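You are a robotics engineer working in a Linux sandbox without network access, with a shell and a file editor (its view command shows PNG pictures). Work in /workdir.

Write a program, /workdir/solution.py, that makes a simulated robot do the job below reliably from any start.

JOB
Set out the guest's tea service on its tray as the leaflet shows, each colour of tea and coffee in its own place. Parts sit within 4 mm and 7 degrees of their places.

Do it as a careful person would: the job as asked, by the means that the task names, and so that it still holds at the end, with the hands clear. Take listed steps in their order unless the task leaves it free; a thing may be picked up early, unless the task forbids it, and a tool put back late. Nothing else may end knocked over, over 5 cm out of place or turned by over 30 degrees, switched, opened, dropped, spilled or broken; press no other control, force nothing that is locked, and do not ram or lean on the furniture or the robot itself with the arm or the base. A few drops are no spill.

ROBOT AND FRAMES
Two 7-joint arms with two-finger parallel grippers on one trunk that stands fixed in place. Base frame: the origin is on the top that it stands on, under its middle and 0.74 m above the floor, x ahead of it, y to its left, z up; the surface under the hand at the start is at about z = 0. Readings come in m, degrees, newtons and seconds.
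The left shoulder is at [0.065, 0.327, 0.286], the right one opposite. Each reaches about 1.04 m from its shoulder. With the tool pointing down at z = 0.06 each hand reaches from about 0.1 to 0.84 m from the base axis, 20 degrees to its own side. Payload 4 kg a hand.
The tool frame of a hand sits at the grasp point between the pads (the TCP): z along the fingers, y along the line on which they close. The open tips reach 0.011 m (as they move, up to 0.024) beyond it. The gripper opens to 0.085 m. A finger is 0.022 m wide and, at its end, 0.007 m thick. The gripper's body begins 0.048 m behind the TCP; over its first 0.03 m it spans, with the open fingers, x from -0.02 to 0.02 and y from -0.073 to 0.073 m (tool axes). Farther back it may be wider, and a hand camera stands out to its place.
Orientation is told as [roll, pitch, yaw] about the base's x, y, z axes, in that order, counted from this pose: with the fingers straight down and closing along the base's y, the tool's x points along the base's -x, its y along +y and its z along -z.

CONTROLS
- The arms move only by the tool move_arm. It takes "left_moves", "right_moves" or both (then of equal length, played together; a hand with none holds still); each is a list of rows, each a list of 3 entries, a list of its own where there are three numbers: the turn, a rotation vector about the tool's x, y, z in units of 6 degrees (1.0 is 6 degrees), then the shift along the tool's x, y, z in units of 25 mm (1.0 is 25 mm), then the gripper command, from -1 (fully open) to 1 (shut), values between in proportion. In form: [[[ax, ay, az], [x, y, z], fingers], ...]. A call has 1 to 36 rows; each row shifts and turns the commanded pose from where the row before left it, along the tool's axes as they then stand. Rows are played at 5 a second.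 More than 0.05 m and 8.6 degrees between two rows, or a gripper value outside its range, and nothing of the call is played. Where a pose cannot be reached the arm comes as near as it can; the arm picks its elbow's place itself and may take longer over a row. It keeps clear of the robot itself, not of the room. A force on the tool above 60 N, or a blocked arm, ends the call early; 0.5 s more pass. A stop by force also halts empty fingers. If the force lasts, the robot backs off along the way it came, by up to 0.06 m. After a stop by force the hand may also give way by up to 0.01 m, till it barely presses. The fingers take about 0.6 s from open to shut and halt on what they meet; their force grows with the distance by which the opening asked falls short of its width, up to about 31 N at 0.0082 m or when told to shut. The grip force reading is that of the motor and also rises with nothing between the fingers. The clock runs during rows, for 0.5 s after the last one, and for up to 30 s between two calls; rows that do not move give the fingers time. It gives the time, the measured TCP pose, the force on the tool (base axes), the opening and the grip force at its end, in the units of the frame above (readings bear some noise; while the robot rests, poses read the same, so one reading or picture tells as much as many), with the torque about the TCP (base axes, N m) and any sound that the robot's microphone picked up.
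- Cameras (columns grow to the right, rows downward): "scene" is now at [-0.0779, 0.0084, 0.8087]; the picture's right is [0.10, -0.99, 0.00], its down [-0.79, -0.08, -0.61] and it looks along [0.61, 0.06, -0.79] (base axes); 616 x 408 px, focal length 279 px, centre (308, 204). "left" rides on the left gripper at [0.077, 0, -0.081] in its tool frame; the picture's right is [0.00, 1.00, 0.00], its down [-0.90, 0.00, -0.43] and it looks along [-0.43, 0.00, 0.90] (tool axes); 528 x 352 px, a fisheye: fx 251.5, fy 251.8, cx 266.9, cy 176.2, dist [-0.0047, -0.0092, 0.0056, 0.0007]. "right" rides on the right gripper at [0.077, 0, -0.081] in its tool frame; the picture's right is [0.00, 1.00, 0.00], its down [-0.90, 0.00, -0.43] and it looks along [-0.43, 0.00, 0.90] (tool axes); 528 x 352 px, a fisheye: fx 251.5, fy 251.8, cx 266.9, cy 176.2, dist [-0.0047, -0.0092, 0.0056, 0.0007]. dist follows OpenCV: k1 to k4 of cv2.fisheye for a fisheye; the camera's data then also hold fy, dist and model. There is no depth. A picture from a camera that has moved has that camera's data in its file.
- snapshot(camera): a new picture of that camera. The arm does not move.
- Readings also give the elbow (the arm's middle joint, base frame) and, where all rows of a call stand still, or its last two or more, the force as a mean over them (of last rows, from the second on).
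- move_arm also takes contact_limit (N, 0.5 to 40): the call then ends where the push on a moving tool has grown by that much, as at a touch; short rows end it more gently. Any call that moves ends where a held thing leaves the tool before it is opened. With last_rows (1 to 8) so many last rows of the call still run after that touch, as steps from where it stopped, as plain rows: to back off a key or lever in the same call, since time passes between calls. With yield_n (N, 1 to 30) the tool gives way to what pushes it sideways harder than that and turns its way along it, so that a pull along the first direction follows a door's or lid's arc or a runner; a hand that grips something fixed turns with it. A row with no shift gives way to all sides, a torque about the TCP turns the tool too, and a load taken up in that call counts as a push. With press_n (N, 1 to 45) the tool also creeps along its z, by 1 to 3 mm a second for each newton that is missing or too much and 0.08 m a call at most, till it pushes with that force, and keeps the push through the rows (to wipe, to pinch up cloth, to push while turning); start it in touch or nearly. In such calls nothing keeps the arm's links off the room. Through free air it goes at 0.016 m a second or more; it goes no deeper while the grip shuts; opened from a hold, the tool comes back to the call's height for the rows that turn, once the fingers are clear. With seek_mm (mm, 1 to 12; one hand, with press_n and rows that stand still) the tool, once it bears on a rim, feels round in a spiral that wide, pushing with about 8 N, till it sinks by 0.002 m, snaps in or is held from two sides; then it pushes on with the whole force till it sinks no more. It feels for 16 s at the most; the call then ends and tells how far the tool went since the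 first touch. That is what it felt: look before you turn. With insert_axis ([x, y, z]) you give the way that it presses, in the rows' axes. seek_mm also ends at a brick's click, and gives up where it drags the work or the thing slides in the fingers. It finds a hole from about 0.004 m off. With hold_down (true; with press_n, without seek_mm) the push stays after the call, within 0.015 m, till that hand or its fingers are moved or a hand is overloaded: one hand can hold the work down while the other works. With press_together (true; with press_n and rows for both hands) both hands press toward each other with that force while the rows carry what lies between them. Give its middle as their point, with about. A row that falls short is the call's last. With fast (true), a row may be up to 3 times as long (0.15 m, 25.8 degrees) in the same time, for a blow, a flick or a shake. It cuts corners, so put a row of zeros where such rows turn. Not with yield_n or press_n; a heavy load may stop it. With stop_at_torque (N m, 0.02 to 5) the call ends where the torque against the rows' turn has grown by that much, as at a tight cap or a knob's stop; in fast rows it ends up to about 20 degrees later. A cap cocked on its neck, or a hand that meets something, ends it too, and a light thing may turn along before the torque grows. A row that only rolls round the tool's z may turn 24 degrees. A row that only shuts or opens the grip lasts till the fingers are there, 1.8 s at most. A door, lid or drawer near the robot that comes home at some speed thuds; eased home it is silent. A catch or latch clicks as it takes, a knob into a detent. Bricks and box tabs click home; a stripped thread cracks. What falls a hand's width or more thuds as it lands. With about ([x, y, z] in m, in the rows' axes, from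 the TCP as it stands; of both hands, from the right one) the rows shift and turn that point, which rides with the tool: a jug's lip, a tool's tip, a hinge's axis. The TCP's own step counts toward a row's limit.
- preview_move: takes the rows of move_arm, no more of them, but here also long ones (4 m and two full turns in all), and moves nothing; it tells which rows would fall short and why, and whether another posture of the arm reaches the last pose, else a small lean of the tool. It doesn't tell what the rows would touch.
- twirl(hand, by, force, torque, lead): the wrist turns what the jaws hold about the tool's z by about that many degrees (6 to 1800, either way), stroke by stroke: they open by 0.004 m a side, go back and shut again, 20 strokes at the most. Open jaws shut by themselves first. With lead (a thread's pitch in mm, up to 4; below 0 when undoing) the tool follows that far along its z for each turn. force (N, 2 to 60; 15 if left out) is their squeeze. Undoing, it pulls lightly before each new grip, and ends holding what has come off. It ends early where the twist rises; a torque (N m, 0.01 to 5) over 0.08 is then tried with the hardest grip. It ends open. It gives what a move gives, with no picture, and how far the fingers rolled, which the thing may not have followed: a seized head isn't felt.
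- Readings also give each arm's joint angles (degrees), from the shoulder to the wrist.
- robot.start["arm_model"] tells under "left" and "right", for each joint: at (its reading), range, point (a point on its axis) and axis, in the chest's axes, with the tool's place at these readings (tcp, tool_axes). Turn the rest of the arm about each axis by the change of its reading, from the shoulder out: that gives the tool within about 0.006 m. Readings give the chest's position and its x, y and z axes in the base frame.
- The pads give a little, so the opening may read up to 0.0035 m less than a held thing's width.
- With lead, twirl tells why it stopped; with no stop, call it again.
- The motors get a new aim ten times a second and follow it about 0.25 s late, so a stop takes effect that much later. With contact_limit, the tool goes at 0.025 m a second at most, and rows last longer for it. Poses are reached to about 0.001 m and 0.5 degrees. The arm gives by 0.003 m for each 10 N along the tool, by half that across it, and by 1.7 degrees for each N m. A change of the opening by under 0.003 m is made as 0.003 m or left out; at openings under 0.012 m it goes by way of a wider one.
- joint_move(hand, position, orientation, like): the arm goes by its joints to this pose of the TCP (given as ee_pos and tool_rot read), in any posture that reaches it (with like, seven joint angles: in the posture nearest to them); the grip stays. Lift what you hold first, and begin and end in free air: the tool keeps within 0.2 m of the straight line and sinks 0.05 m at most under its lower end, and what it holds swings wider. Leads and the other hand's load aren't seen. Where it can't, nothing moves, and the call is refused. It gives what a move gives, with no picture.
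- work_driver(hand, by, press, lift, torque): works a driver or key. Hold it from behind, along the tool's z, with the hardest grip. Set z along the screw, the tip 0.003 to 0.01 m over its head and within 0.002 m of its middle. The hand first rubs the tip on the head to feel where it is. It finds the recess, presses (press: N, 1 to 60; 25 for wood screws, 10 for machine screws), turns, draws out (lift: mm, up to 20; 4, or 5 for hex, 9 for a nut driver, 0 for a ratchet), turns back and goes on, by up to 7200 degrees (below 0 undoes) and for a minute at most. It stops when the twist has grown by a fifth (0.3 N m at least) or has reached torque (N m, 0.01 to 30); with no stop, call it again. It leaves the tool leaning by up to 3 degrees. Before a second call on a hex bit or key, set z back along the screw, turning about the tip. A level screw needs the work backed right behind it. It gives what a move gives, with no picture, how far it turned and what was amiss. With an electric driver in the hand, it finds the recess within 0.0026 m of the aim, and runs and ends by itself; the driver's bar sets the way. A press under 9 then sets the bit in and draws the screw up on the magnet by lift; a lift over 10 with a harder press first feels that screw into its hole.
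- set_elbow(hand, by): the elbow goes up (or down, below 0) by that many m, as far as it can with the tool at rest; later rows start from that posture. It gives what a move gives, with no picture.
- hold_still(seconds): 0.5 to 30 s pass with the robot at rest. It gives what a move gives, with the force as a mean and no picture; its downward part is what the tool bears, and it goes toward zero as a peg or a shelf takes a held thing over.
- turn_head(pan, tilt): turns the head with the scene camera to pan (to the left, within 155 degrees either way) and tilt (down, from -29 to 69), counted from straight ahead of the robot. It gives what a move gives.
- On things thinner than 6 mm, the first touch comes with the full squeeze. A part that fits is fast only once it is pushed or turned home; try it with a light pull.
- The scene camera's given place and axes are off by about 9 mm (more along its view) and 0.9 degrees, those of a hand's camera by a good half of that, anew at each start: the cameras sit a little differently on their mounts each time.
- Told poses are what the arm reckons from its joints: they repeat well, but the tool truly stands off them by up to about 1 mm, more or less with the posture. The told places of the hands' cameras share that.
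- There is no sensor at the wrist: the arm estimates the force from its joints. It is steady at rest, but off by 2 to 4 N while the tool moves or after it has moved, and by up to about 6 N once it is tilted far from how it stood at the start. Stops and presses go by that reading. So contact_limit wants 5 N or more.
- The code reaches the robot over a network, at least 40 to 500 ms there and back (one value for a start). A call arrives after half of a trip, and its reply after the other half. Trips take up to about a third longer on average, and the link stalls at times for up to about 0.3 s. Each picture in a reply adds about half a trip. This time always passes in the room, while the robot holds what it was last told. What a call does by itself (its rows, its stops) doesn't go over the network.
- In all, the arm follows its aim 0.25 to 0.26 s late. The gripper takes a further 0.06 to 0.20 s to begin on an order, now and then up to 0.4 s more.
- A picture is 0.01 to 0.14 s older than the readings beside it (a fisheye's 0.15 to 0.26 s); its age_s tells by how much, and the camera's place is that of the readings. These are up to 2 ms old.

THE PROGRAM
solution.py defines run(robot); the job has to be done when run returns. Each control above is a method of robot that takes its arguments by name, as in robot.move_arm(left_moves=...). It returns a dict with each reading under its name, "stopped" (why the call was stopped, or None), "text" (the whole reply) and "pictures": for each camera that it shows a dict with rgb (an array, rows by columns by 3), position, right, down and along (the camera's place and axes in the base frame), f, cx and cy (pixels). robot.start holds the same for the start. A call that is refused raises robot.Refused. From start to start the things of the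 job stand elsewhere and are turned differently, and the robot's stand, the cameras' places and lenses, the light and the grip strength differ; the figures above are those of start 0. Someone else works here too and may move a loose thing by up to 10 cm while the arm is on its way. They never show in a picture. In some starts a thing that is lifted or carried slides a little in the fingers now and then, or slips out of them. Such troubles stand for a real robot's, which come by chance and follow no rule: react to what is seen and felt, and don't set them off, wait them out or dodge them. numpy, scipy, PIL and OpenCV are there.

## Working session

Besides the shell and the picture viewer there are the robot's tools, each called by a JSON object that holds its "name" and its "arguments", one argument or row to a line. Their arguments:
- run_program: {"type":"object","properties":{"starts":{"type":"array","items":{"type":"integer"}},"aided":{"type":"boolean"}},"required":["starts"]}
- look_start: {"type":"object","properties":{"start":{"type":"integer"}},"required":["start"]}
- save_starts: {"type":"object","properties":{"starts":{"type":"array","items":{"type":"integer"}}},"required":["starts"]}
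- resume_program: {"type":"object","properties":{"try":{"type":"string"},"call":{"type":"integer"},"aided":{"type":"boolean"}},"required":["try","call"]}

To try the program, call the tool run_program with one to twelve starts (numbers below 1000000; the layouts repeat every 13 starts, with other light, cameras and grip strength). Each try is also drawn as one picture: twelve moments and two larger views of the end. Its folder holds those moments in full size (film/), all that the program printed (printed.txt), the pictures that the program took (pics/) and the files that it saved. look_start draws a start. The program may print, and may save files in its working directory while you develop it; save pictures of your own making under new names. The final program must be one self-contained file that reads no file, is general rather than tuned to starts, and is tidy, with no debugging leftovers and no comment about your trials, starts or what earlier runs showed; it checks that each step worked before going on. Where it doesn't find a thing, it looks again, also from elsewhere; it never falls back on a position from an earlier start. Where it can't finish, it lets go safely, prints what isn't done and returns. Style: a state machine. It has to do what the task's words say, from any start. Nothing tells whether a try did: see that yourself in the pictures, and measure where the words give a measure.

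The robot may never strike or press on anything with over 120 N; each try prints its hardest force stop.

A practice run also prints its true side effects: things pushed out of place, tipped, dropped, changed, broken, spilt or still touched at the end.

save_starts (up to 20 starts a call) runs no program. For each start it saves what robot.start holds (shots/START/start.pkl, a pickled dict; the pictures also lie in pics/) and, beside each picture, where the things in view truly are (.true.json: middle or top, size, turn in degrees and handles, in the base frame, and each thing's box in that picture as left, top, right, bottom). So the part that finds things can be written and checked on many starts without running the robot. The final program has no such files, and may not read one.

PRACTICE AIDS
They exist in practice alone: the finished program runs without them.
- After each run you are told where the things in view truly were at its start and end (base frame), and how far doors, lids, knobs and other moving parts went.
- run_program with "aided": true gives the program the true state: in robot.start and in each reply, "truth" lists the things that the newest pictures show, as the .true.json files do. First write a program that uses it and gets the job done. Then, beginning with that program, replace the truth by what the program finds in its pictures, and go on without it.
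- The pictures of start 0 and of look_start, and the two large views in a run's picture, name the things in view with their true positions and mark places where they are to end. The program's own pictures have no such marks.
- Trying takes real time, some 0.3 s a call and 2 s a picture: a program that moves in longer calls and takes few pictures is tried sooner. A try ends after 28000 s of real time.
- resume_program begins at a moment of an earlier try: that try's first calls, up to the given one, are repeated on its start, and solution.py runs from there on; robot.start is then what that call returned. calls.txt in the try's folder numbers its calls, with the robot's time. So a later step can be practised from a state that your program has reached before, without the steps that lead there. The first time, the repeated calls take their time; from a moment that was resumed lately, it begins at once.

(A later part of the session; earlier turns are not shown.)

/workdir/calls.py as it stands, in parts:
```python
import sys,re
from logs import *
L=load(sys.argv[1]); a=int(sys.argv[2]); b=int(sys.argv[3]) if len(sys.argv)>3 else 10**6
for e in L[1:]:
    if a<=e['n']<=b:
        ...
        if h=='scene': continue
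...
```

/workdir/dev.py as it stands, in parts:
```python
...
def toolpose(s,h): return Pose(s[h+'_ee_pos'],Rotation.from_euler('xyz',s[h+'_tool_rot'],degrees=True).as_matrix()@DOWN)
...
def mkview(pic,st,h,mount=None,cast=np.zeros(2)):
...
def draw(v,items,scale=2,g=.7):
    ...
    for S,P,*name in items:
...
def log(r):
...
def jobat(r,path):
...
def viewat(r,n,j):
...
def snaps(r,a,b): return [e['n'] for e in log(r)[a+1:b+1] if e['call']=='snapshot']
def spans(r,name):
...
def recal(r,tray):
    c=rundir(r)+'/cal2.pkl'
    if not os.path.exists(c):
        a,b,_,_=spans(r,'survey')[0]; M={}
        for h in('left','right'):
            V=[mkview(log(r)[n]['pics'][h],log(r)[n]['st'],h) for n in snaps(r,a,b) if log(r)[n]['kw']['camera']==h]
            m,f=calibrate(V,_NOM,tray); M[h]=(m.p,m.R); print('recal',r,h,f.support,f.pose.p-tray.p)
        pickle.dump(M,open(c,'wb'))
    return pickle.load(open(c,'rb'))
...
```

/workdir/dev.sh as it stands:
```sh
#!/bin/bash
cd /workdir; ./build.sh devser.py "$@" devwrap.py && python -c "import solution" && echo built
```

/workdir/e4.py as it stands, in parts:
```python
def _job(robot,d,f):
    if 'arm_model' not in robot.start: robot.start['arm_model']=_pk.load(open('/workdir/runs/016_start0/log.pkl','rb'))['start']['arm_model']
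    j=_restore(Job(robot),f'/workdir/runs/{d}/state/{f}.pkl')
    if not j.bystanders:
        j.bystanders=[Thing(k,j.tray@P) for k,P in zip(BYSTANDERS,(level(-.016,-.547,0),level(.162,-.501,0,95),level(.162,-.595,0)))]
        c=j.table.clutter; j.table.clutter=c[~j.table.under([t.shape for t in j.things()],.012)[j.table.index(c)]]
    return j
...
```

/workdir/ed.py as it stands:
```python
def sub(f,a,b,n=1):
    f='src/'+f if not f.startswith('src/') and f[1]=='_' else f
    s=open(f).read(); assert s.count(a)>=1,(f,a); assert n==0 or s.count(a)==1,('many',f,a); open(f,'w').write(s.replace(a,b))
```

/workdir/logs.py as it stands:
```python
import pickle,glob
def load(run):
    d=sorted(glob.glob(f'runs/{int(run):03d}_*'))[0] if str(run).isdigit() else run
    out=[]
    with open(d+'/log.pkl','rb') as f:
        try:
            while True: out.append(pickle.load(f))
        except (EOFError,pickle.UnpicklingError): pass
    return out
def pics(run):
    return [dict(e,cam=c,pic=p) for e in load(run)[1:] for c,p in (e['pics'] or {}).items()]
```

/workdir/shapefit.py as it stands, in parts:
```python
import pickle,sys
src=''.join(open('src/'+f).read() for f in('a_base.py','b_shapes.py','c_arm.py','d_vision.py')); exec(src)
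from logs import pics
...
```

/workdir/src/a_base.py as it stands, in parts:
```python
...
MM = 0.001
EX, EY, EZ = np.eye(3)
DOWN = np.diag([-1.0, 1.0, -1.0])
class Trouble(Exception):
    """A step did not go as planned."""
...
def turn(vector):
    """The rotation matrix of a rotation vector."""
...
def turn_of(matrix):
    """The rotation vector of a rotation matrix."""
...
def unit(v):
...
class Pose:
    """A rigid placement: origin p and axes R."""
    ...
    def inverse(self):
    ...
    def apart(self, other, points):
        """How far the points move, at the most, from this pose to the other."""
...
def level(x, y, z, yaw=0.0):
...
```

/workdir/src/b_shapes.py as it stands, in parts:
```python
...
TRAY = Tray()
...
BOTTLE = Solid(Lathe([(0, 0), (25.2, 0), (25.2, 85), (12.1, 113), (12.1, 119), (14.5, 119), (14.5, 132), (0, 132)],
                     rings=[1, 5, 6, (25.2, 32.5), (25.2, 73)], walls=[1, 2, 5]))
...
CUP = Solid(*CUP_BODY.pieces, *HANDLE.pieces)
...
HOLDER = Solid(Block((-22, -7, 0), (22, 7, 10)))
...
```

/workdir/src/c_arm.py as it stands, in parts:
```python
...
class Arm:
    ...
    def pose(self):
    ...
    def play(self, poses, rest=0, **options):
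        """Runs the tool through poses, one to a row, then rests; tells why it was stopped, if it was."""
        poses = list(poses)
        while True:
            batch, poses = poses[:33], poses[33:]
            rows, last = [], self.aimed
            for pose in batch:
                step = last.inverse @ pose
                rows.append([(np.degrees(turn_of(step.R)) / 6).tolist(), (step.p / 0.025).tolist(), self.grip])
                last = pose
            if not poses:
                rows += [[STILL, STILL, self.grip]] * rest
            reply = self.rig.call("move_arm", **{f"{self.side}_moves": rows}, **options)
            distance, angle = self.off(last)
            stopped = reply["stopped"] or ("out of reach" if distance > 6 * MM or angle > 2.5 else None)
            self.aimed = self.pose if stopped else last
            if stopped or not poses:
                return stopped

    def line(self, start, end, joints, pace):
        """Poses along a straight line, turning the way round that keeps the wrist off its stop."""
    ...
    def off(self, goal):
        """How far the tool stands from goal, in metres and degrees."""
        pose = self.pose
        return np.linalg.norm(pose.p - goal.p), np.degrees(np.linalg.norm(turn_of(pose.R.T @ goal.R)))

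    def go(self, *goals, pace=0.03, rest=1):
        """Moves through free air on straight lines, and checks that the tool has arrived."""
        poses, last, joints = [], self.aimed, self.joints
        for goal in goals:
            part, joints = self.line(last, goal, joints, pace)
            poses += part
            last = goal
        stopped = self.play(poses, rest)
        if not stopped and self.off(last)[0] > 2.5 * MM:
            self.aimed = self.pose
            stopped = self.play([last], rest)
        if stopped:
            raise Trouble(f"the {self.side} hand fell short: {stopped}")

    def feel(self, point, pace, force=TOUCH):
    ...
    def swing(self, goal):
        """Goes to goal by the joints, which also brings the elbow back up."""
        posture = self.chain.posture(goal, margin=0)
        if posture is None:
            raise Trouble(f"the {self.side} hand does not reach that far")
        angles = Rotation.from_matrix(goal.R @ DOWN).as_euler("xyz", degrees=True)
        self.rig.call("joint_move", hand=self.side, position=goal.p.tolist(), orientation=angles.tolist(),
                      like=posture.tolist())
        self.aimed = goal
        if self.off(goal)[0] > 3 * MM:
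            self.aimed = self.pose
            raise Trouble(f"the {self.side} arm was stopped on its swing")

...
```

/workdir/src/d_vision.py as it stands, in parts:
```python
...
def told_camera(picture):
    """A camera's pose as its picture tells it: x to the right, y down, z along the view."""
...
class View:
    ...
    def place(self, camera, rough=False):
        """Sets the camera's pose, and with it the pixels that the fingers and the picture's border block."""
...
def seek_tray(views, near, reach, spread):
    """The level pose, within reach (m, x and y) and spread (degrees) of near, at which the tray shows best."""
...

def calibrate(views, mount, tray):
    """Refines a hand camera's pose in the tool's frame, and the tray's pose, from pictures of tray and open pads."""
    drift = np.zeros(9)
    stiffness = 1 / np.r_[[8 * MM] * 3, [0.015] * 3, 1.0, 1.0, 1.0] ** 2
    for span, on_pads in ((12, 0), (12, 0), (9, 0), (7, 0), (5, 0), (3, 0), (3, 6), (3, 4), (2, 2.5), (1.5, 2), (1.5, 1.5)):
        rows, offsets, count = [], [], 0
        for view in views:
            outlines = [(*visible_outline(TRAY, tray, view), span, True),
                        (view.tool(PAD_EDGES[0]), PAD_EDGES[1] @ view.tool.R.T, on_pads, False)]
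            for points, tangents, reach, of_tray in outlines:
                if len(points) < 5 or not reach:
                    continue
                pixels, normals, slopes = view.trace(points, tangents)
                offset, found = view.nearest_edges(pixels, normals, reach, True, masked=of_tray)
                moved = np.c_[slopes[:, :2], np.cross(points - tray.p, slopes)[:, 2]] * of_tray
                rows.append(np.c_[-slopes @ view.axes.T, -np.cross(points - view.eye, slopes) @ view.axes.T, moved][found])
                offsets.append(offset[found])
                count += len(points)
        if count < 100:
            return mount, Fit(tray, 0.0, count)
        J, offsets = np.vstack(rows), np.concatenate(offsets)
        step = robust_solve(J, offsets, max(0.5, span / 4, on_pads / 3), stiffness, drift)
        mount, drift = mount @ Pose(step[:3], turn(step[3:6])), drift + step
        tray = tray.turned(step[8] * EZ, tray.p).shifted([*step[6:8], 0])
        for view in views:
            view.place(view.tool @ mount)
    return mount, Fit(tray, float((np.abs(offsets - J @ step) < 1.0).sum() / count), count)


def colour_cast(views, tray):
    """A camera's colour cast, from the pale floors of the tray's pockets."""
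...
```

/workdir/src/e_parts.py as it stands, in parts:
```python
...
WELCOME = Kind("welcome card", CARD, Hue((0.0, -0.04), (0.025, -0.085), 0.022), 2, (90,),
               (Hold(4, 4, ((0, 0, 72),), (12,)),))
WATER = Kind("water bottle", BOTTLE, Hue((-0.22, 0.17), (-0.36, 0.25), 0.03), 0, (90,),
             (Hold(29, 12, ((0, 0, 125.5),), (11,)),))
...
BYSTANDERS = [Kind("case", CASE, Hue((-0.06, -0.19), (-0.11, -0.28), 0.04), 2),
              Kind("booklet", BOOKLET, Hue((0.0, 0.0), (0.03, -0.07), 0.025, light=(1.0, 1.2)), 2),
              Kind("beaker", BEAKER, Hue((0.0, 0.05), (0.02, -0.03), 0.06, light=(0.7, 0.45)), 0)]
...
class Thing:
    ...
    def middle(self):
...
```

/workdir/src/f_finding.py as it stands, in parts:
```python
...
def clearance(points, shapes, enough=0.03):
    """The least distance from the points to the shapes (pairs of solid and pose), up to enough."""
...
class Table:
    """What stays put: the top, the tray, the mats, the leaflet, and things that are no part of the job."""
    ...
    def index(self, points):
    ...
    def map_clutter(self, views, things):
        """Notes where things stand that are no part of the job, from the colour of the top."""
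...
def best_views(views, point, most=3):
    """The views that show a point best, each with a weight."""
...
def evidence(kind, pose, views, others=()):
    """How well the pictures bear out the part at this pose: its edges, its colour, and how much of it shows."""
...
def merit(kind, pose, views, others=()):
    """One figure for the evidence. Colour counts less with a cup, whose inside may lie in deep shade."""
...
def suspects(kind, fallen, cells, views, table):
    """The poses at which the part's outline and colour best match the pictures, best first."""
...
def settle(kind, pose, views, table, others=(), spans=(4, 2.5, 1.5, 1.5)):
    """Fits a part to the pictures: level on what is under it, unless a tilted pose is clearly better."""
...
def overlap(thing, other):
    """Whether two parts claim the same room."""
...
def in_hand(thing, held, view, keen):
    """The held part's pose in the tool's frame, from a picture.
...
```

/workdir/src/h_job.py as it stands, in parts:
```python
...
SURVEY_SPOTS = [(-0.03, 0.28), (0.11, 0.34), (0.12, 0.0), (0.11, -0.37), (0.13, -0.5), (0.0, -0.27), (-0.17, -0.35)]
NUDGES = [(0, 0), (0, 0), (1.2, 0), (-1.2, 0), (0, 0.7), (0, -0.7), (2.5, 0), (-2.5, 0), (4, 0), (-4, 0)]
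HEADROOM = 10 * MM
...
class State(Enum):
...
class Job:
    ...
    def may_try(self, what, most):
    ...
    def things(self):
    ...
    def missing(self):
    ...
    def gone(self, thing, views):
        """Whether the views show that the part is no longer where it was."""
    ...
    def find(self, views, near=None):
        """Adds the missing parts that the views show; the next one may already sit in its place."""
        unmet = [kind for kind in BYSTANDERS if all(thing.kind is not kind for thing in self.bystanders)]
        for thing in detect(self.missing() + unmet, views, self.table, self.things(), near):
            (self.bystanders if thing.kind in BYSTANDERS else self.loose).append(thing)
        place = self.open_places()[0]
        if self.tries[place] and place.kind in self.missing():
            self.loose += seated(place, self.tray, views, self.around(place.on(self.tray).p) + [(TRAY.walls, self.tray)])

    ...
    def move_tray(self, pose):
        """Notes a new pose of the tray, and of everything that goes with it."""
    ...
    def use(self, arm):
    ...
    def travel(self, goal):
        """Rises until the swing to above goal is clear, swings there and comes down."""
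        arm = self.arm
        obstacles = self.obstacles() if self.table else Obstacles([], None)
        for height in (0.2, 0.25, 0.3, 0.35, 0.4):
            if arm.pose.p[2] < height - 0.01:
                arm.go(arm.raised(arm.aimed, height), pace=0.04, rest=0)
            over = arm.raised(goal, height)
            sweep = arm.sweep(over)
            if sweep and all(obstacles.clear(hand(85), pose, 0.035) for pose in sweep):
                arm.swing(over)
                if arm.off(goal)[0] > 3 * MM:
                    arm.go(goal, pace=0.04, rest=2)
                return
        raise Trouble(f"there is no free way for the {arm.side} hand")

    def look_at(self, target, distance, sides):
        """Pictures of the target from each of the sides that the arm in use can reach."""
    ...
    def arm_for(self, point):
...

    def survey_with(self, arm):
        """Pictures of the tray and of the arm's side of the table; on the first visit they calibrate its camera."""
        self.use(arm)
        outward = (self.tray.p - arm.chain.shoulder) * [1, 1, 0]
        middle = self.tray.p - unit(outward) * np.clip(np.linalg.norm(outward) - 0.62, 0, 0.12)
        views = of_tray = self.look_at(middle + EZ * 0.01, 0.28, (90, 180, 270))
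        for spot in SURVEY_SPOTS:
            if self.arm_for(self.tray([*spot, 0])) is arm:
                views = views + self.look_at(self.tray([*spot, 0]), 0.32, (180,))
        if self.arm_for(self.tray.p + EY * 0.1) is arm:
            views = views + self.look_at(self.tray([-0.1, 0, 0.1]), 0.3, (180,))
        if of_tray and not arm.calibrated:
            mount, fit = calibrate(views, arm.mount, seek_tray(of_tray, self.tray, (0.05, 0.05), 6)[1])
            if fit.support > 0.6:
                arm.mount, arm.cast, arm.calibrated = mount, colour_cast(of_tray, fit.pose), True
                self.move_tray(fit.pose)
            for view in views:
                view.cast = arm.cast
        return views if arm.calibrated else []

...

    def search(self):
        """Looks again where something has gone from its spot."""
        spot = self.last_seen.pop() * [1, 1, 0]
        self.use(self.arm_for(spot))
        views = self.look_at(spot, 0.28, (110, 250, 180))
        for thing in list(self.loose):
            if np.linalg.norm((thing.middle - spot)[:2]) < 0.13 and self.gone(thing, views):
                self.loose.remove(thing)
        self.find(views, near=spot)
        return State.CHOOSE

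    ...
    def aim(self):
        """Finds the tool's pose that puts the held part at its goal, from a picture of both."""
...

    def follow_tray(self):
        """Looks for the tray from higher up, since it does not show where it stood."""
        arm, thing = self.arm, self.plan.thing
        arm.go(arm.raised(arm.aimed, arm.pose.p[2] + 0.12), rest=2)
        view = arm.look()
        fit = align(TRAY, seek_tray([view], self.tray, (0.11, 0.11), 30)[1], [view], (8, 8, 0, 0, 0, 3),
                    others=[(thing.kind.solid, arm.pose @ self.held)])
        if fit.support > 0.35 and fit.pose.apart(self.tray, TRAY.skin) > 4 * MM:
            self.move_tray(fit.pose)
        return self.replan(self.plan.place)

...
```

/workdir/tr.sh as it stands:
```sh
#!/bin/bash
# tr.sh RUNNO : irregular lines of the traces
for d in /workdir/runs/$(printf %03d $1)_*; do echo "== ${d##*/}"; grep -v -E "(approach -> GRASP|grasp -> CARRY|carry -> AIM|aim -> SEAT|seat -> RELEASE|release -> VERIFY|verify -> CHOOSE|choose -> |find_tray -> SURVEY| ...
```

```bash
cd /workdir && python3 calls.py runs/022_start30 44 57 | cut -c1-150; echo;  python3 calls.py runs/022_start30 69 80 | cut -c1-150; echo; python3 calls.py runs/022_start32 61 76 | cut -c1-150; echo; python3 calls.py runs/022_start33 61 72 | cut -c1-150
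```

```text
44 move_ l 3  147.3 [0.4199, 0.5741, 0.0509] [-0.1, -0.1, -89.8] o 0.0027 37.1 F [-0.6, -2.8, 0.9]   
45 move_ l 3  148.8 [0.4198, 0.574, 0.0634] [0.0, -0.1, -89.8] o 0.0027 36.9 F [-0.6, -2.5, -1.1]   
46 move_ l 21  154.0 [0.4595, 0.4237, 0.0844] [-0.1, -0.1, -89.8] o 0.0027 37.5 F [-0.2, -2.6, -1.5]   
47 snap left aim:lower divider
48 move_ l 2  155.8 [0.4596, 0.4237, 0.0844] [0.0, -0.1, -89.8] o 0.0027 36.7 F [-0.1, -2.7, -1.5]   
49 move_ l 34 {'contact_limit': 6.0} 159.1 [0.4599, 0.4241, 0.0747] [-0.1, -0.4, -89.9] o 0.0027 36.8 F [0.2, -1.6, -0.2]  stopped in row 12 (left han
50 move_ l 5  161.0 [0.4599, 0.4236, 0.085] [-0.2, 0.1, -89.9] o 0.0027 37.0 F [0.1, -2.1, -0.3]   
51 snap left aim:lower divider
52 move_ l 2  162.8 [0.4598, 0.4236, 0.0848] [-0.2, 0.1, -89.9] o 0.0027 36.6 F [0.1, -2.1, -0.2]   
53 move_ l 34 {'contact_limit': 6.0} 170.2 [0.4596, 0.4234, 0.0499] [-0.2, 0.1, -89.8] o 0.0027 37.6 F [-1.5, -1.8, -0.7]  stopped in row 33 (left han
54 move_ l 3  172.1 [0.46, 0.4235, 0.05] [-0.2, 0.1, -89.9] o 0.0129 0.2 F [-0.2, -3.1, -0.1]   
55 move_ l 4  173.8 [0.4603, 0.4238, 0.0701] [-0.2, 0.1, -89.9] o 0.0129 0.1 F [-0.4, -1.9, -1.5]   
56 move_ l 3  175.2 [0.46, 0.4239, 0.1049] [-0.2, 0.1, -89.9] o 0.0129 0.0 F [-0.8, -2.6, -0.4]   
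57 move_ l 3  177.3 [0.46, 0.4239, 0.1045] [-0.2, 0.1, -89.9] o 0.0849 0.1 F [-0.7, -2.6, -0.3]   

69 move_ l 3  196.0 [0.4803, 0.5922, 0.0537] [0.0, 0.1, -90.0] o 0.0027 36.7 F [0.1, -0.8, -1.5]   
70 move_ l 4  197.6 [0.4801, 0.5922, 0.0658] [0.0, 0.1, -90.0] o 0.0027 36.8 F [0.0, -1.2, -1.2]   
71 move_ l 22  203.0 [0.4795, 0.4228, 0.0947] [0.0, 0.0, 180.0] o 0.0027 37.2 F [0.0, -0.9, -0.6]   
72 snap left aim:upper divider
73 move_ l 2  204.9 [0.4794, 0.4237, 0.0946] [0.0, 0.0, -180.0] o 0.0027 36.3 F [-0.8, -0.8, 0.1]   
74 move_ l 34 {'contact_limit': 6.0} 210.0 [0.4792, 0.4233, 0.0711] [0.0, 0.0, 180.0] o 0.0027 36.8 F [-0.3, -2.0, -0.3]  stopped in row 21 (left hand
75 move_ l 6  212.1 [0.479, 0.4231, 0.0946] [0.0, 0.0, 180.0] o 0.0027 36.0 F [-0.9, -0.5, -1.0]   
76 snap left aim:upper divider
77 move_ l 2  213.9 [0.479, 0.4231, 0.0946] [0.0, 0.0, 180.0] o 0.0027 36.8 F [-0.9, -0.6, -0.9]   
78 move_ l 34 {'contact_limit': 6.0} 221.4 [0.4791, 0.4235, 0.0528] [0.0, 0.0, 180.0] o 0.0027 36.8 F [-1.4, -1.6, 0.1]  stopped in row 33 (left hand)
79 move_ l 3  223.1 [0.4791, 0.4235, 0.0528] [0.0, 0.0, 180.0] o 0.0129 0.1 F [-1.2, -1.5, -0.6]   
80 move_ l 4  224.7 [0.4789, 0.4232, 0.0731] [0.0, 0.0, -180.0] o 0.0129 0.1 F [-0.4, -1.4, -0.6]   

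61 move_ l 3  158.1 [0.4794, 0.7419, 0.0545] [-0.1, 0.0, -90.1] o 0.0029 16.9 F [-1.2, 0.3, 2.2]   
62 move_ l 3  159.3 [0.479, 0.7418, 0.0662] [-0.1, 0.0, -90.1] o 0.0029 17.2 F [-0.4, 0.7, -1.2]   
63 move_ l 25  165.1 [0.4789, 0.5722, 0.0956] [0.1, 0.0, 180.0] o 0.0029 16.9 F [0.3, -0.1, 0.8]   
64 snap left aim:upper divider
65 move_ l 2  166.4 [0.4783, 0.5733, 0.0959] [0.1, 0.0, 180.0] o 0.0029 17.1 F [0.7, -0.2, 0.6]   
66 move_ l 34 {'contact_limit': 6.0} 171.2 [0.4785, 0.5727, 0.0716] [0.1, 0.0, 180.0] o 0.0029 16.8 F [0.4, 0.1, 2.2]  stopped in row 21 (left hand): 
67 move_ l 6  173.0 [0.4783, 0.573, 0.0955] [0.1, 0.0, 180.0] o 0.0029 17.2 F [1.1, -0.3, -1.3]   
68 snap left aim:upper divider
69 move_ l 2  174.3 [0.4783, 0.573, 0.0954] [0.1, 0.0, 180.0] o 0.0029 17.4 F [1.1, -0.3, -1.3]   
70 move_ l 34 {'contact_limit': 6.0} 178.9 [0.4784, 0.5726, 0.0716] [0.1, 0.0, 180.0] o 0.0029 17.3 F [1.1, 0.1, 2.2]  stopped in row 20 (left hand): 
71 move_ l 6  180.8 [0.4784, 0.5728, 0.0954] [0.1, 0.0, 180.0] o 0.0029 16.3 F [-0.2, -0.5, -0.8]   
72 snap left aim:upper divider
73 move_ l 2  182.1 [0.4767, 0.5733, 0.0955] [0.1, 0.0, 180.0] o 0.0029 17.3 F [0.2, -0.8, -0.1]   
74 move_ l 34 {'contact_limit': 6.0} 189.4 [0.4774, 0.573, 0.0531] [0.1, 0.0, 180.0] o 0.0029 17.5 F [-0.4, 0.9, 1.3]  stopped in row 33 (left hand): 
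75 move_ l 3  190.9 [0.4774, 0.573, 0.0531] [0.1, 0.0, 180.0] o 0.0127 0.1 F [-0.2, 1.0, 0.7]   
76 move_ l 4  192.3 [0.4774, 0.5729, 0.0733] [0.1, 0.0, 180.0] o 0.0127 0.1 F [-0.8, 1.0, -0.1]   

61 move_ l 3  176.1 [0.4799, 0.7505, 0.0538] [0.2, 0.2, -90.1] o 0.0028 33.4 F [1.2, -0.5, 2.0]   
62 move_ l 3  177.6 [0.4797, 0.7504, 0.0662] [0.2, 0.2, -90.1] o 0.0028 33.8 F [0.4, 0.1, 0.6]   
63 move_ l 22  183.0 [0.4788, 0.5728, 0.0957] [-0.1, 0.1, -180.0] o 0.0028 34.0 F [0.1, -0.1, 0.8]   
64 snap left aim:upper divider
65 move_ l 2  184.9 [0.4789, 0.5728, 0.0958] [-0.1, 0.1, -180.0] o 0.0028 33.7 F [0.1, -0.1, 0.8]   
66 move_ l 34 {'contact_limit': 6.0} 190.1 [0.4788, 0.5734, 0.0715] [-0.1, 0.1, -180.0] o 0.0028 34.4 F [-0.1, 0.5, 1.3]  stopped in row 21 (left hand
67 move_ l 6  192.2 [0.4787, 0.5731, 0.0943] [-0.1, 0.1, -180.0] o 0.0028 34.0 F [-0.3, -0.2, -0.8]   
68 snap left aim:upper divider
69 move_ l 2  194.1 [0.4793, 0.5734, 0.094] [-0.1, 0.1, -180.0] o 0.0028 33.8 F [0.2, -0.2, -0.4]   
70 move_ l 34 {'contact_limit': 6.0} 201.7 [0.4787, 0.5729, 0.0529] [-0.1, 0.1, -180.0] o 0.0028 33.7 F [0.4, -0.5, 1.1]  stopped in row 33 (left hand
71 move_ l 3  203.6 [0.4788, 0.573, 0.0529] [-0.1, 0.1, -180.0] o 0.0128 0.1 F [0.5, -0.3, 0.6]   
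72 move_ l 4  205.3 [0.4791, 0.5731, 0.0728] [-0.1, 0.2, -179.9] o 0.0128 0.1 F [0.9, -0.8, 0.5]   
```

```bash
cd /workdir && grep -h -o -E "out of reach.{0,200}" runs/0[12]*/calls.txt | head -3; cat > t31.py <<'E'
from dev import *
import collections
for d in sorted(glob.glob('runs/0[12]*')):
    if not os.path.exists(d+'/log.pkl'): continue
    try: L=load(d)
    except Exception as e: continue
    for e in L[1:]:
        t=e.get('text') or ''
        i=t.find('out of reach')
        if i>=0: print(d,e['n'],t[max(0,i-12):i+170].replace('\n',' '))
E
python3 t31.py | tail -8; sed -n '/^38[0-9]-\|^39[0-9]-/p' runs/022_start30/trace.txt; cat > t32.py <<'E'
from dev import *
r='022_start30'
j=jobat(r,spans(r,'follow_tray')[0][2]); 
ims=[]
v=viewat(r,391,j); ims.append(draw(v,[(TRAY,j.tray)],1.25))
r='022_start28'; sp=[s for s in spans(r,'aim') if s[0]==415][0]; j=jobat(r,sp[2]); v=viewat(r,416,j)
h=in_hand(j.plan.thing,j.held,v,False); print((h.p-j.held.p)/MM,np.degrees(turn_of(h.R@j.held.R.T)))
ims.append(draw(v,[(CUP,v.tool@j.held)],1.25)); ims.append(draw(v,[(CUP,v.tool@h)],1.25))
r='022_start32'; sp=spans(r,'choose')[0]; j=jobat(r,sp[2]); ns=snaps(r,5,30)
B=level(.425,.237,.009); V=[viewat(r,n,j) for n in ns]
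for w,v in best_views(V,B(BOTTLE.middle),3): ims.append(draw(v,[(BOTTLE,B)],1.25)); print(w,evidence(WATER,B,[v]))
print(j.table.behind_leaflet[j.table.index(B.p)], j.table.top[j.table.index(B.p)])
cv2.imwrite('v/a.png',np.vstack([np.hstack(ims[:3]),np.hstack(ims[3:6])]))
E
python3 t32.py
```

```text
runs/021_start1 68 ] left hand out of reach, approached as far as the arm can: row 3 (row 3: joint 6, 7 at its end (1 is at the shoulder); short by 0.002 m and 7.0 degrees) right_ee_pos: [0.3602, -0.55
383-388 t884 cpu0 grasp -> CARRY 
388-390 t893 cpu0 carry -> AIM 
390-391 t893 cpu0 aim -> FOLLOW_TRAY 
391-393 t896 cpu2 follow_tray -> CARRY 
393-395 t906 cpu0 carry -> AIM 
395-396 t906 cpu0 aim -> SEAT 
396-398 t913 cpu0 seat -> RELEASE 
398-402 t920 cpu0 release -> VERIFY 
[-0.1634  0.1711 -4.5976] [ 0.0558 -1.5274  0.2606]
1.0 (np.float64(0.07205992717564172), np.float64(0.2082531319724189), np.float64(0.3857142857142857))
0.7973094124838075 (np.float64(0.5752360209844728), np.float64(0.7278180875276264), np.float64(0.7448275862068965))
0.7221339661061167 (np.float64(0.635739082951695), np.float64(0.5583211580912272), np.float64(0.6802721088435374))
False True
```

View /workdir/v/a.png

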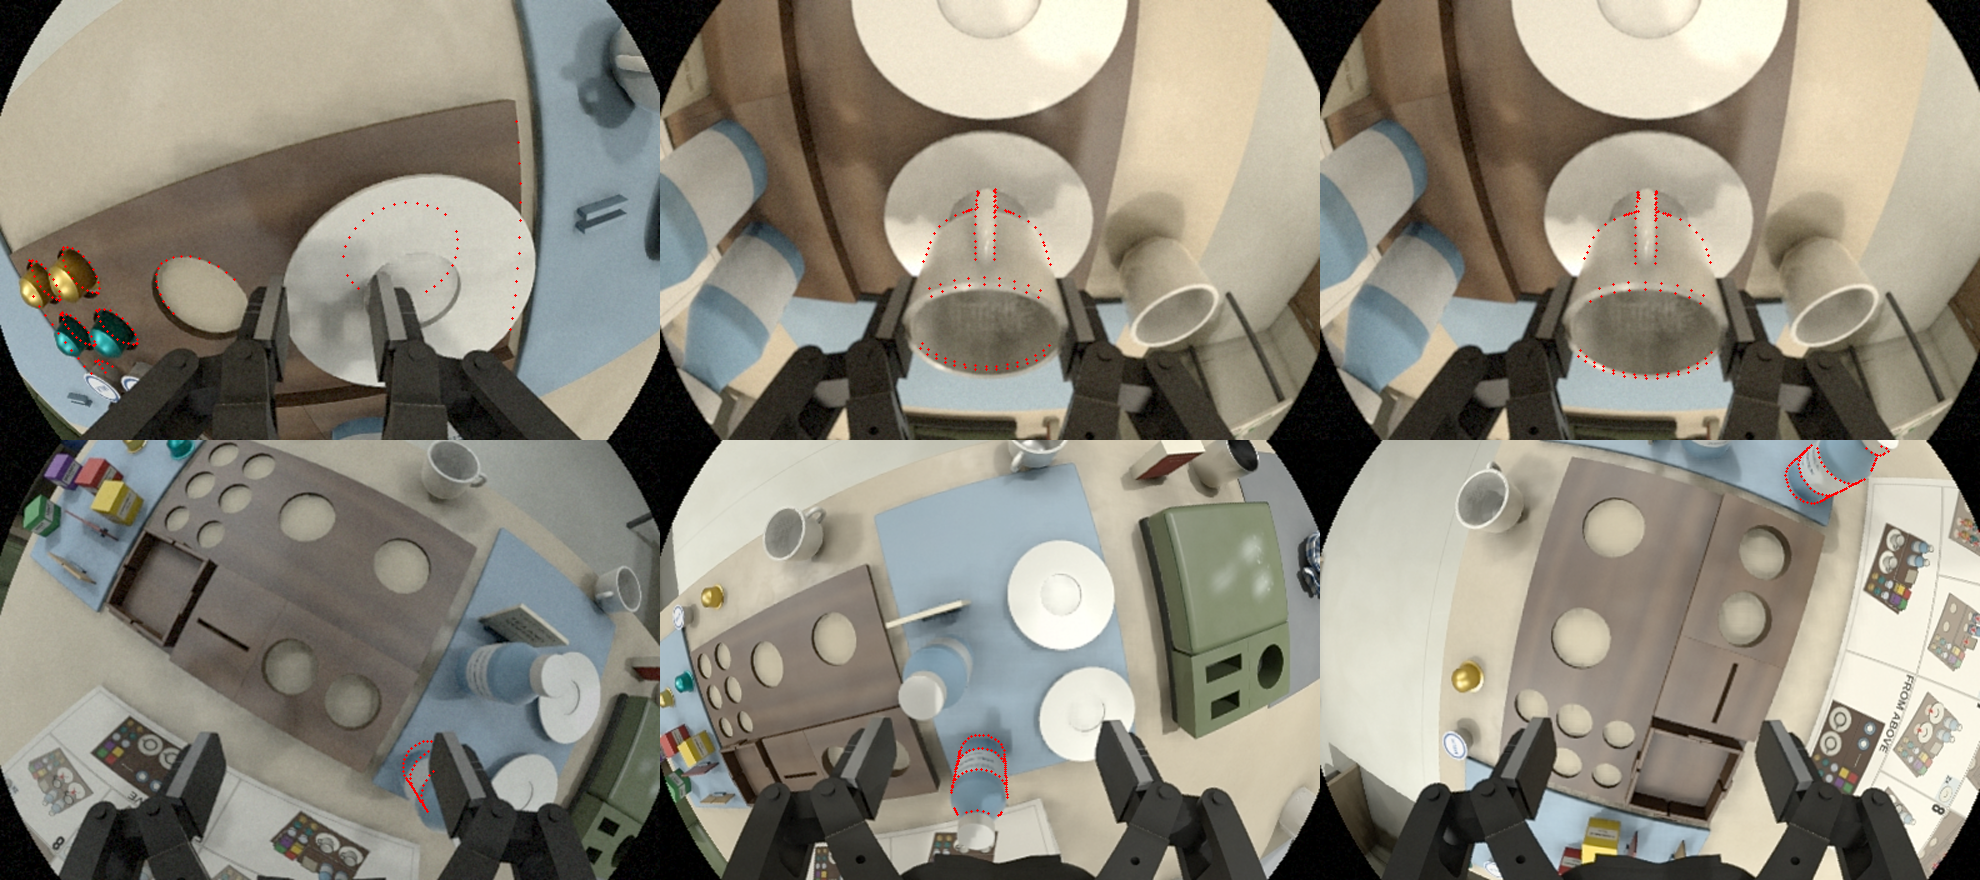

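```bash
cd /workdir && cat > t33.py <<'E'
from dev import *
r='022_start32'; sp=spans(r,'choose')[0]; j=jobat(r,sp[2]); ns=snaps(r,5,30)
B=level(.425,.237,.009); V=[viewat(r,n,j) for n in ns]; t=j.table
cells=t.cells[(t.top&~t.behind_leaflet).ravel()]
S=suspects(WATER,False,cells,V,t)
for k,p in enumerate(S[:14]): print(k,p.p.round(3),round(merit(WATER,p,V),2), 'TRUE' if np.linalg.norm((p.p-B.p)[:2])<.02 else '')
th=settle(WATER,B,V,t); print(th.pose.p,th.merit,th.pose.tilt)
for th in j.loose+j.bystanders: print(th.kind.name,th.middle.round(3),round(th.merit,2),end=' | ')
E
python3 t33.py
```

```text
0 [0.424 0.239 0.009] 0.45 TRUE
1 [0.541 0.239 0.009] 0.31 
2 [0.55  0.233 0.009] 0.11 
3 [0.532 0.251 0.009] 0.11 
4 [0.43  0.251 0.009] 0.1 TRUE
5 [0.415 0.194 0.009] 0.1 
6 [0.382 0.266 0.009] 0.01 
7 [0.469 0.221 0.009] 0.07 
8 [0.568 0.185 0.009] 0.05 
9 [0.514 0.197 0.009] 0.03 
10 [0.559 0.251 0.009] 0.04 
11 [0.463 0.2   0.009] 0.04 
12 [ 0.397  0.248 -0.   ] 0.04 
13 [0.535 0.302 0.007] -0.01 
[0.4245 0.2372 0.009 ] 0.5096542371227843 0.0
camomile tea [0.517 0.688 0.034] 0.84 | milk pot [0.652 0.825 0.022] 0.82 | upper divider [0.479 0.723 0.029] 0.81 | lower divider [0.419 0.723 0.025] 0.8 | gold capsule [0.612 0.763 0.023] 0.8 | breakfast tea [0.538 0.756 0.034] 0.78 | teal capsule [0.621 0.672 0.023] 0.77 | berry tea [0.529 0.855 0.034] 0.77 | mint tea [0.455 0.846 0.034] 0.76 | gold capsule [0.715 0.547 0.014] 0.75 | saucer [0.447 0.115 0.019] 0.73 | milk pot [0.716 0.631 0.013] 0.71 | teal capsule [0.721 0.875 0.023] 0.66 | cup [0.72  0.354 0.028] 0.65 | saucer [0.573 0.115 0.019] 0.65 | welcome card [0.59  0.226 0.045] 0.58 | water bottle [0.425 0.237 0.075] 0.51 | cup [0.728 0.103 0.028] 0.47 | case [ 0.513 -0.082  0.03 ] 0.62 | booklet [ 0.692 -0.035  0.041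] 0.47 | 
```

```bash
cd /workdir && cat > t33.py <<'E'
from dev import *
r='022_start32'; sp=spans(r,'choose')[0]; j=jobat(r,sp[2]); ns=snaps(r,5,30)
B=level(.541,.238,.009); V=[viewat(r,n,j) for n in ns]; t=j.table
card=[x for x in j.loose if x.kind is WELCOME][0]; print(card.pose.p,card.pose.R)
ims=[]
for w,v in best_views(V,B(BOTTLE.middle),6): ims.append(draw(v,[(BOTTLE,B),card.shape],1.25)); print(v.hand,round(w,2),np.round(evidence(WATER,B,[v]),2),np.round(evidence(WELCOME,level(.59,.232,.0095,90),[v]),2))
th=settle(WATER,B,V,t); print(th.pose.p,th.merit,th.pose.tilt)
for a in j.arms: print(a.side,a.mount.p/MM,a.cast)
cv2.imwrite('v/a.png',np.vstack([np.hstack(ims[:3])]))
E
python3 t33.py
```

```text
[0.5899 0.2241 0.0028] [[ 0.0072 -1.     -0.0054]
 [ 0.9987  0.0069  0.0501]
 [-0.0501 -0.0058  0.9987]]
left 1.0 [0.55 0.38 1.  ] [0.73 0.85 1.  ]
right 0.81 [0.01 0.46 1.  ] [0.13 0.29 1.  ]
left 0.52 [0.34 0.42 0.32] [0. 0. 0.]
left 0.49 [0.58 0.61 1.  ] [0.68 0.87 1.  ]
right 0.37 [0.06 0.62 0.95] [0.02 0.62 1.  ]
left 0.35 [0.63 0.63 1.  ] [0.58 0.32 1.  ]
[0.5401 0.2389 0.009 ] 0.38185734785778086 0.0
right [ 75.8043  -0.5505 -86.7527] [-0.0341 -0.0315]
left [ 80.6024  -1.8681 -89.8771] [-0.002  -0.0669]
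```

View /workdir/v/a.png

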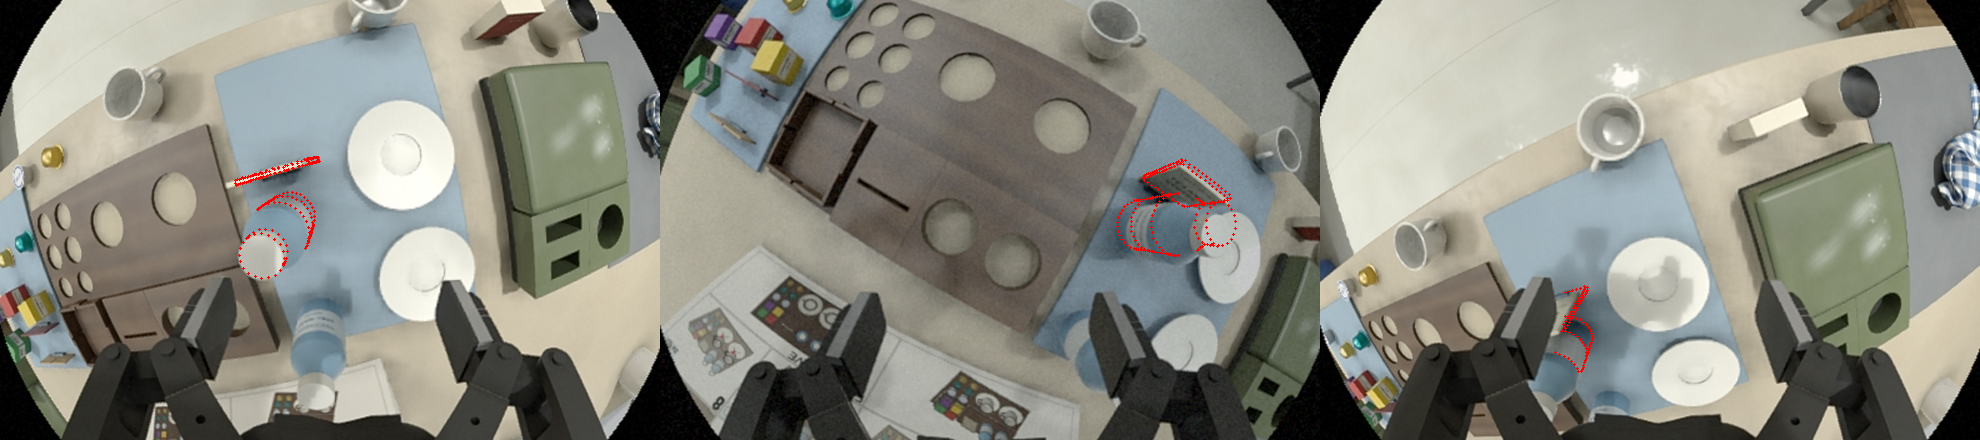

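```bash
cd /workdir && python3 - <<'E'
from ed import sub
sub('d_vision.py','''def calibrate(views, mount, tray):
    """Refines a hand camera's pose in the tool's frame, and the tray's pose, from pictures of tray and open pads."""
    drift = np.zeros(9)
    stiffness = 1 / np.r_[[8 * MM] * 3, [0.015] * 3, 1.0, 1.0, 1.0] ** 2
''','''def calibrate(views, mount, tray, known):
    """Refines a hand camera's pose in the tool's frame from pictures of the tray and the open pads.

    The tray's pose is refined with it, unless that is known."""
    drift = np.zeros(9)
    stiffness = 1 / np.r_[[8 * MM] * 3, [0.015] * 3, [0.05 * MM if known else 1.0] * 3] ** 2
''')
E
sed -i 's/calibrate(V,_NOM,level(\*t\[.centre.\]\[:2\],0,t\[.yaw.\]-90))/calibrate(V,_NOM,level(*t["centre"][:2],0,t["yaw"]-90),False)/; s/calibrate(V,_NOM,tray)/calibrate(V,_NOM,tray,False)/' dev.py
cat > t34.py <<'E'
from dev import *
for r,ty in (('022_start28',.315),('022_start30',.315),('022_start32',.465),('022_start33',.465)):
    a,b,_,_=spans(r,'survey')[0]; L=log(r); T={}
    for h,known in (('left',0),('right',0),('right',1)):
        ns=[n for n in snaps(r,a,b) if L[n]['kw']['camera']==h]
        V=[mkview(L[n]['pics'][h],L[n]['st'],h) for n in ns]
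        m0=V[0].tool.inverse@told_camera(V[0].picture)
        for v in V: v.place(v.tool@m0,rough=True)
        m,f=calibrate(V,m0,T['left'] if known else level(.53,ty,0),known); T.setdefault(h,f.pose)
        print(r,h,known,len(V),'sup',round(f.support,2),f.count,'tray',((f.pose.p[:2]-[.53,ty])/MM).round(1),round(f.pose.yaw,2),'mount',(m.p/MM).round(1),np.degrees(turn_of(m0.R.T@m.R)).round(2))
E
python3 t34.py
```

```text
022_start28 left 0 8 sup 0.93 2918 tray [ 0.3 -0.3] -0.03 mount [ 82.2   2.3 -83.5] [-0.25  0.25 -0.56]
022_start28 right 0 6 sup 0.92 1943 tray [-0.7 -0.7] -0.03 mount [ 72.4  -2.  -80. ] [-0.55 -0.04 -0.39]
022_start28 right 1 6 sup 0.9 1943 tray [ 0.2 -0.3] -0.04 mount [ 72.4  -1.8 -80.5] [-0.46 -0.05 -0.24]
022_start30 left 0 8 sup 0.94 2944 tray [0.2 0.1] -0.01 mount [ 78.7   0.2 -78.7] [ 0.31  0.51 -0.32]
022_start30 right 0 6 sup 0.93 1812 tray [-0.6  0.1] -0.05 mount [ 76.   -0.4 -84.4] [-0.47  0.44  0.27]
022_start30 right 1 6 sup 0.93 1812 tray [0.1 0.1] -0.01 mount [ 75.9  -0.3 -84.7] [-0.41  0.43  0.39]
022_start32 left 0 10 sup 0.94 3426 tray [-0.6 -0.1] -0.01 mount [ 80.6  -1.9 -89.9] [ 0.46  0.22 -0.9 ]
022_start32 right 0 2 sup 0.68 659 tray [-8.3  1. ] -0.09 mount [ 75.8  -0.6 -86.7] [ 0.54 -0.11  0.52]
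022_start32 right 1 2 sup 0.89 658 tray [-0.6 -0.1] -0.01 mount [ 82.8   3.9 -84.4] [ 0.33 -0.05  0.49]
022_start33 left 0 10 sup 0.95 3693 tray [-0.3  0.2] 0.02 mount [ 82.3  -1.7 -76.6] [-0.41 -0.33  0.26]
022_start33 right 0 2 sup 0.71 644 tray [4.2 4.6] -0.04 mount [ 80.7   1.3 -80.9] [ 0.41 -0.11 -0.03]
022_start33 right 1 2 sup 0.94 642 tray [-0.3  0.2] 0.02 mount [ 75.5   4.3 -83.6] [ 0.49 -0.03 -0.08]
```

```bash
cd /workdir && python3 - <<'E'
from ed import sub
s=open('src/h_job.py').read()
a=s.index('    def survey_with(self, arm):'); b=s.index('    def search(self):')
s=s[:a]+'''    def survey_with(self, arm, side):
        """Pictures of the tray, and pictures of the arm's half of the table."""
        self.use(arm)
        outward = (self.tray.p - arm.chain.shoulder) * [1, 1, 0]
        middle = self.tray.p - unit(outward) * np.clip(np.linalg.norm(outward) - 0.62, 0, 0.12)
        of_tray, around = self.look_at(middle + EZ * 0.01, 0.28, (90, 180, 270)), []
        for spot in SURVEY_SPOTS:
            if self.arm_for(self.tray([*spot, 0])) is arm:
                around += self.look_at(self.tray([*spot, 0]), 0.32, (side,))
        if self.arm_for(self.tray.p + EY * 0.1) is arm:
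            around += self.look_at(self.tray([-0.1, 0, 0.1]), 0.3, (180,))
        return of_tray, around

    def calibrate_camera(self, arm, of_tray, around):
        """Finds how the arm's camera truly sits, and its colour cast; the first camera also fixes the tray's pose."""
        known = any(other.calibrated for other in self.arms)
        tray = self.tray if known else seek_tray(of_tray, self.tray, (0.05, 0.05), 6)[1]
        mount, fit = calibrate(of_tray + around, arm.mount, tray, known)
        if fit.support > 0.7:
            arm.mount, arm.cast, arm.calibrated = mount, colour_cast(of_tray, fit.pose), True
            self.move_tray(fit.pose)
            for view in of_tray + around:
                view.cast = arm.cast

    def survey(self):
        """Looks over the whole table, each time from another side, and finds the parts that are not yet in place."""
        if not self.may_try("survey", len(SURVEY_SIDES)):
            return State.FINISH
        arms = sorted(self.arms, key=lambda arm: arm is self.arm_for(self.tray.p + EY * 0.1))
        pictures = [(arm, *self.survey_with(arm, SURVEY_SIDES[self.tries["survey"] - 1])) for arm in arms]
        views = []
        for arm, of_tray, around in reversed(pictures):
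            if of_tray and not arm.calibrated:
                self.calibrate_camera(arm, of_tray, around)
            views += (of_tray + around) * arm.calibrated
        if len(views) < 5:
            raise Trouble("the hand cameras do not show the tray")
        first = self.table is None
        if first:
            self.table = Table(self.tray, views)
        earlier, self.loose, self.last_seen = self.loose, [], []
        self.find(views)
        for thing in earlier:
            if (thing.kind in self.missing() and not any(overlap(thing, other) for other in self.things())
                    and not self.gone(thing, views)):
                self.loose.append(thing)
        self.table.map_clutter(views, self.things())
        return State.SURVEY if first and self.missing() else State.CHOOSE

'''+s[b:]
open('src/h_job.py','w').write(s)
sub('h_job.py',"NUDGES = [","SURVEY_SIDES = (180, 130, 230, 100, 260, 180)\nNUDGES = [")
sub('h_job.py',"""            (self.bystanders if thing.kind in BYSTANDERS else self.loose).append(thing)
""","""            (self.bystanders if thing.kind in BYSTANDERS else self.loose).append(thing)
            if thing.kind.thin and not thing.fallen and clearance(thing.pose.p[None], self.table.holders) > 0.01:
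                self.table.holders.append((HOLDER, thing.pose))
""")
sub('c_arm.py',"""            distance, angle = self.off(last)
            stopped = reply["stopped"] or ("out of reach" if distance > 6 * MM or angle > 2.5 else None)
""","""            stopped = reply["stopped"] or ("out of reach" if "out of reach" in reply["text"] else None)
""")
sub('c_arm.py','''        """How far the tool stands from goal, in metres and degrees."""
        pose = self.pose
        return np.linalg.norm(pose.p - goal.p), np.degrees(np.linalg.norm(turn_of(pose.R.T @ goal.R)))
''','''        """How far the finger tips stand from where they would at goal."""
        return self.pose.apart(goal, [(0, -0.04, 0.02), (0, 0.04, 0.02)])
''')
sub('c_arm.py',"""        if not stopped and self.off(last)[0] > 2.5 * MM:
            self.aimed = self.pose
            stopped = self.play([last], rest)
        if stopped:
            raise Trouble(f"the {self.side} hand fell short: {stopped}")
""","""        if not stopped and self.off(last) > 3 * MM:
            self.aimed = self.pose
            stopped = self.play(self.line(self.aimed, last, joints, pace)[0], rest)
        if stopped or self.off(last) > 6 * MM:
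            self.aimed = self.pose
            raise Trouble(f"the {self.side} hand fell short: {stopped or 'it is held back'}")
""")
sub('c_arm.py',"if self.off(goal)[0] > 3 * MM:","if self.off(goal) > 4 * MM:")
sub('h_job.py',"if arm.off(goal)[0] > 3 * MM:","if arm.off(goal) > 4 * MM:")
E
grep -n "\.off(" src/*.py; cat > t35.py <<'E'
# how far off the arm ends after plain moves (finger-tip measure), from logs
from dev import *
out=[]
for d in sorted(glob.glob('runs/022_*')):
    L=load(d); aim={}
    for e in L[1:]:
        if e['call']=='joint_move':
            h=e['kw']['hand']; aim[h]=Pose(e['kw']['position'],Rotation.from_euler('xyz',e['kw']['orientation'],degrees=True).as_matrix()@DOWN)
        elif e['call']=='move_arm':
            h='left' if 'left_moves' in e['kw'] else 'right'
            if h not in aim: continue
            for r in e['kw'][h+'_moves']: aim[h]=aim[h]@Pose(np.array(r[1])*.025,turn(np.radians(r[0])*6))
            if e['stopped'] or 'contact_limit' in e['kw']: del aim[h]; continue
        else: continue
        out.append((toolpose(e['st'],h).apart(aim[h],[(0,-.04,.02),(0,.04,.02)])/MM,d,e['n'],e['call']))
print(np.percentile([o[0] for o in out],[50,90,99,100])); print(sorted(out)[-5:])
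E
python3 t35.py
```

```text
src/c_arm.py:184:        if not stopped and self.off(last) > 3 * MM:
src/c_arm.py:187:        if stopped or self.off(last) > 6 * MM:
src/c_arm.py:223:        if self.off(goal) > 4 * MM:
src/h_job.py:167:                if arm.off(goal) > 4 * MM:
[0.5307 0.8508 1.1713 1.4047]
[(1.2465744852727378, 'runs/022_start28', 187, 'move_arm'), (1.272312723899822, 'runs/022_start33', 161, 'joint_move'), (1.3721731703659656, 'runs/022_start28', 14, 'joint_move'), (1.4020568325419638, 'runs/022_start28', 16, 'joint_move'), (1.4047054034062936, 'runs/022_start28', 162, 'move_arm')]
```

```bash
cd /workdir
./dev.sh
```

```text
built
```

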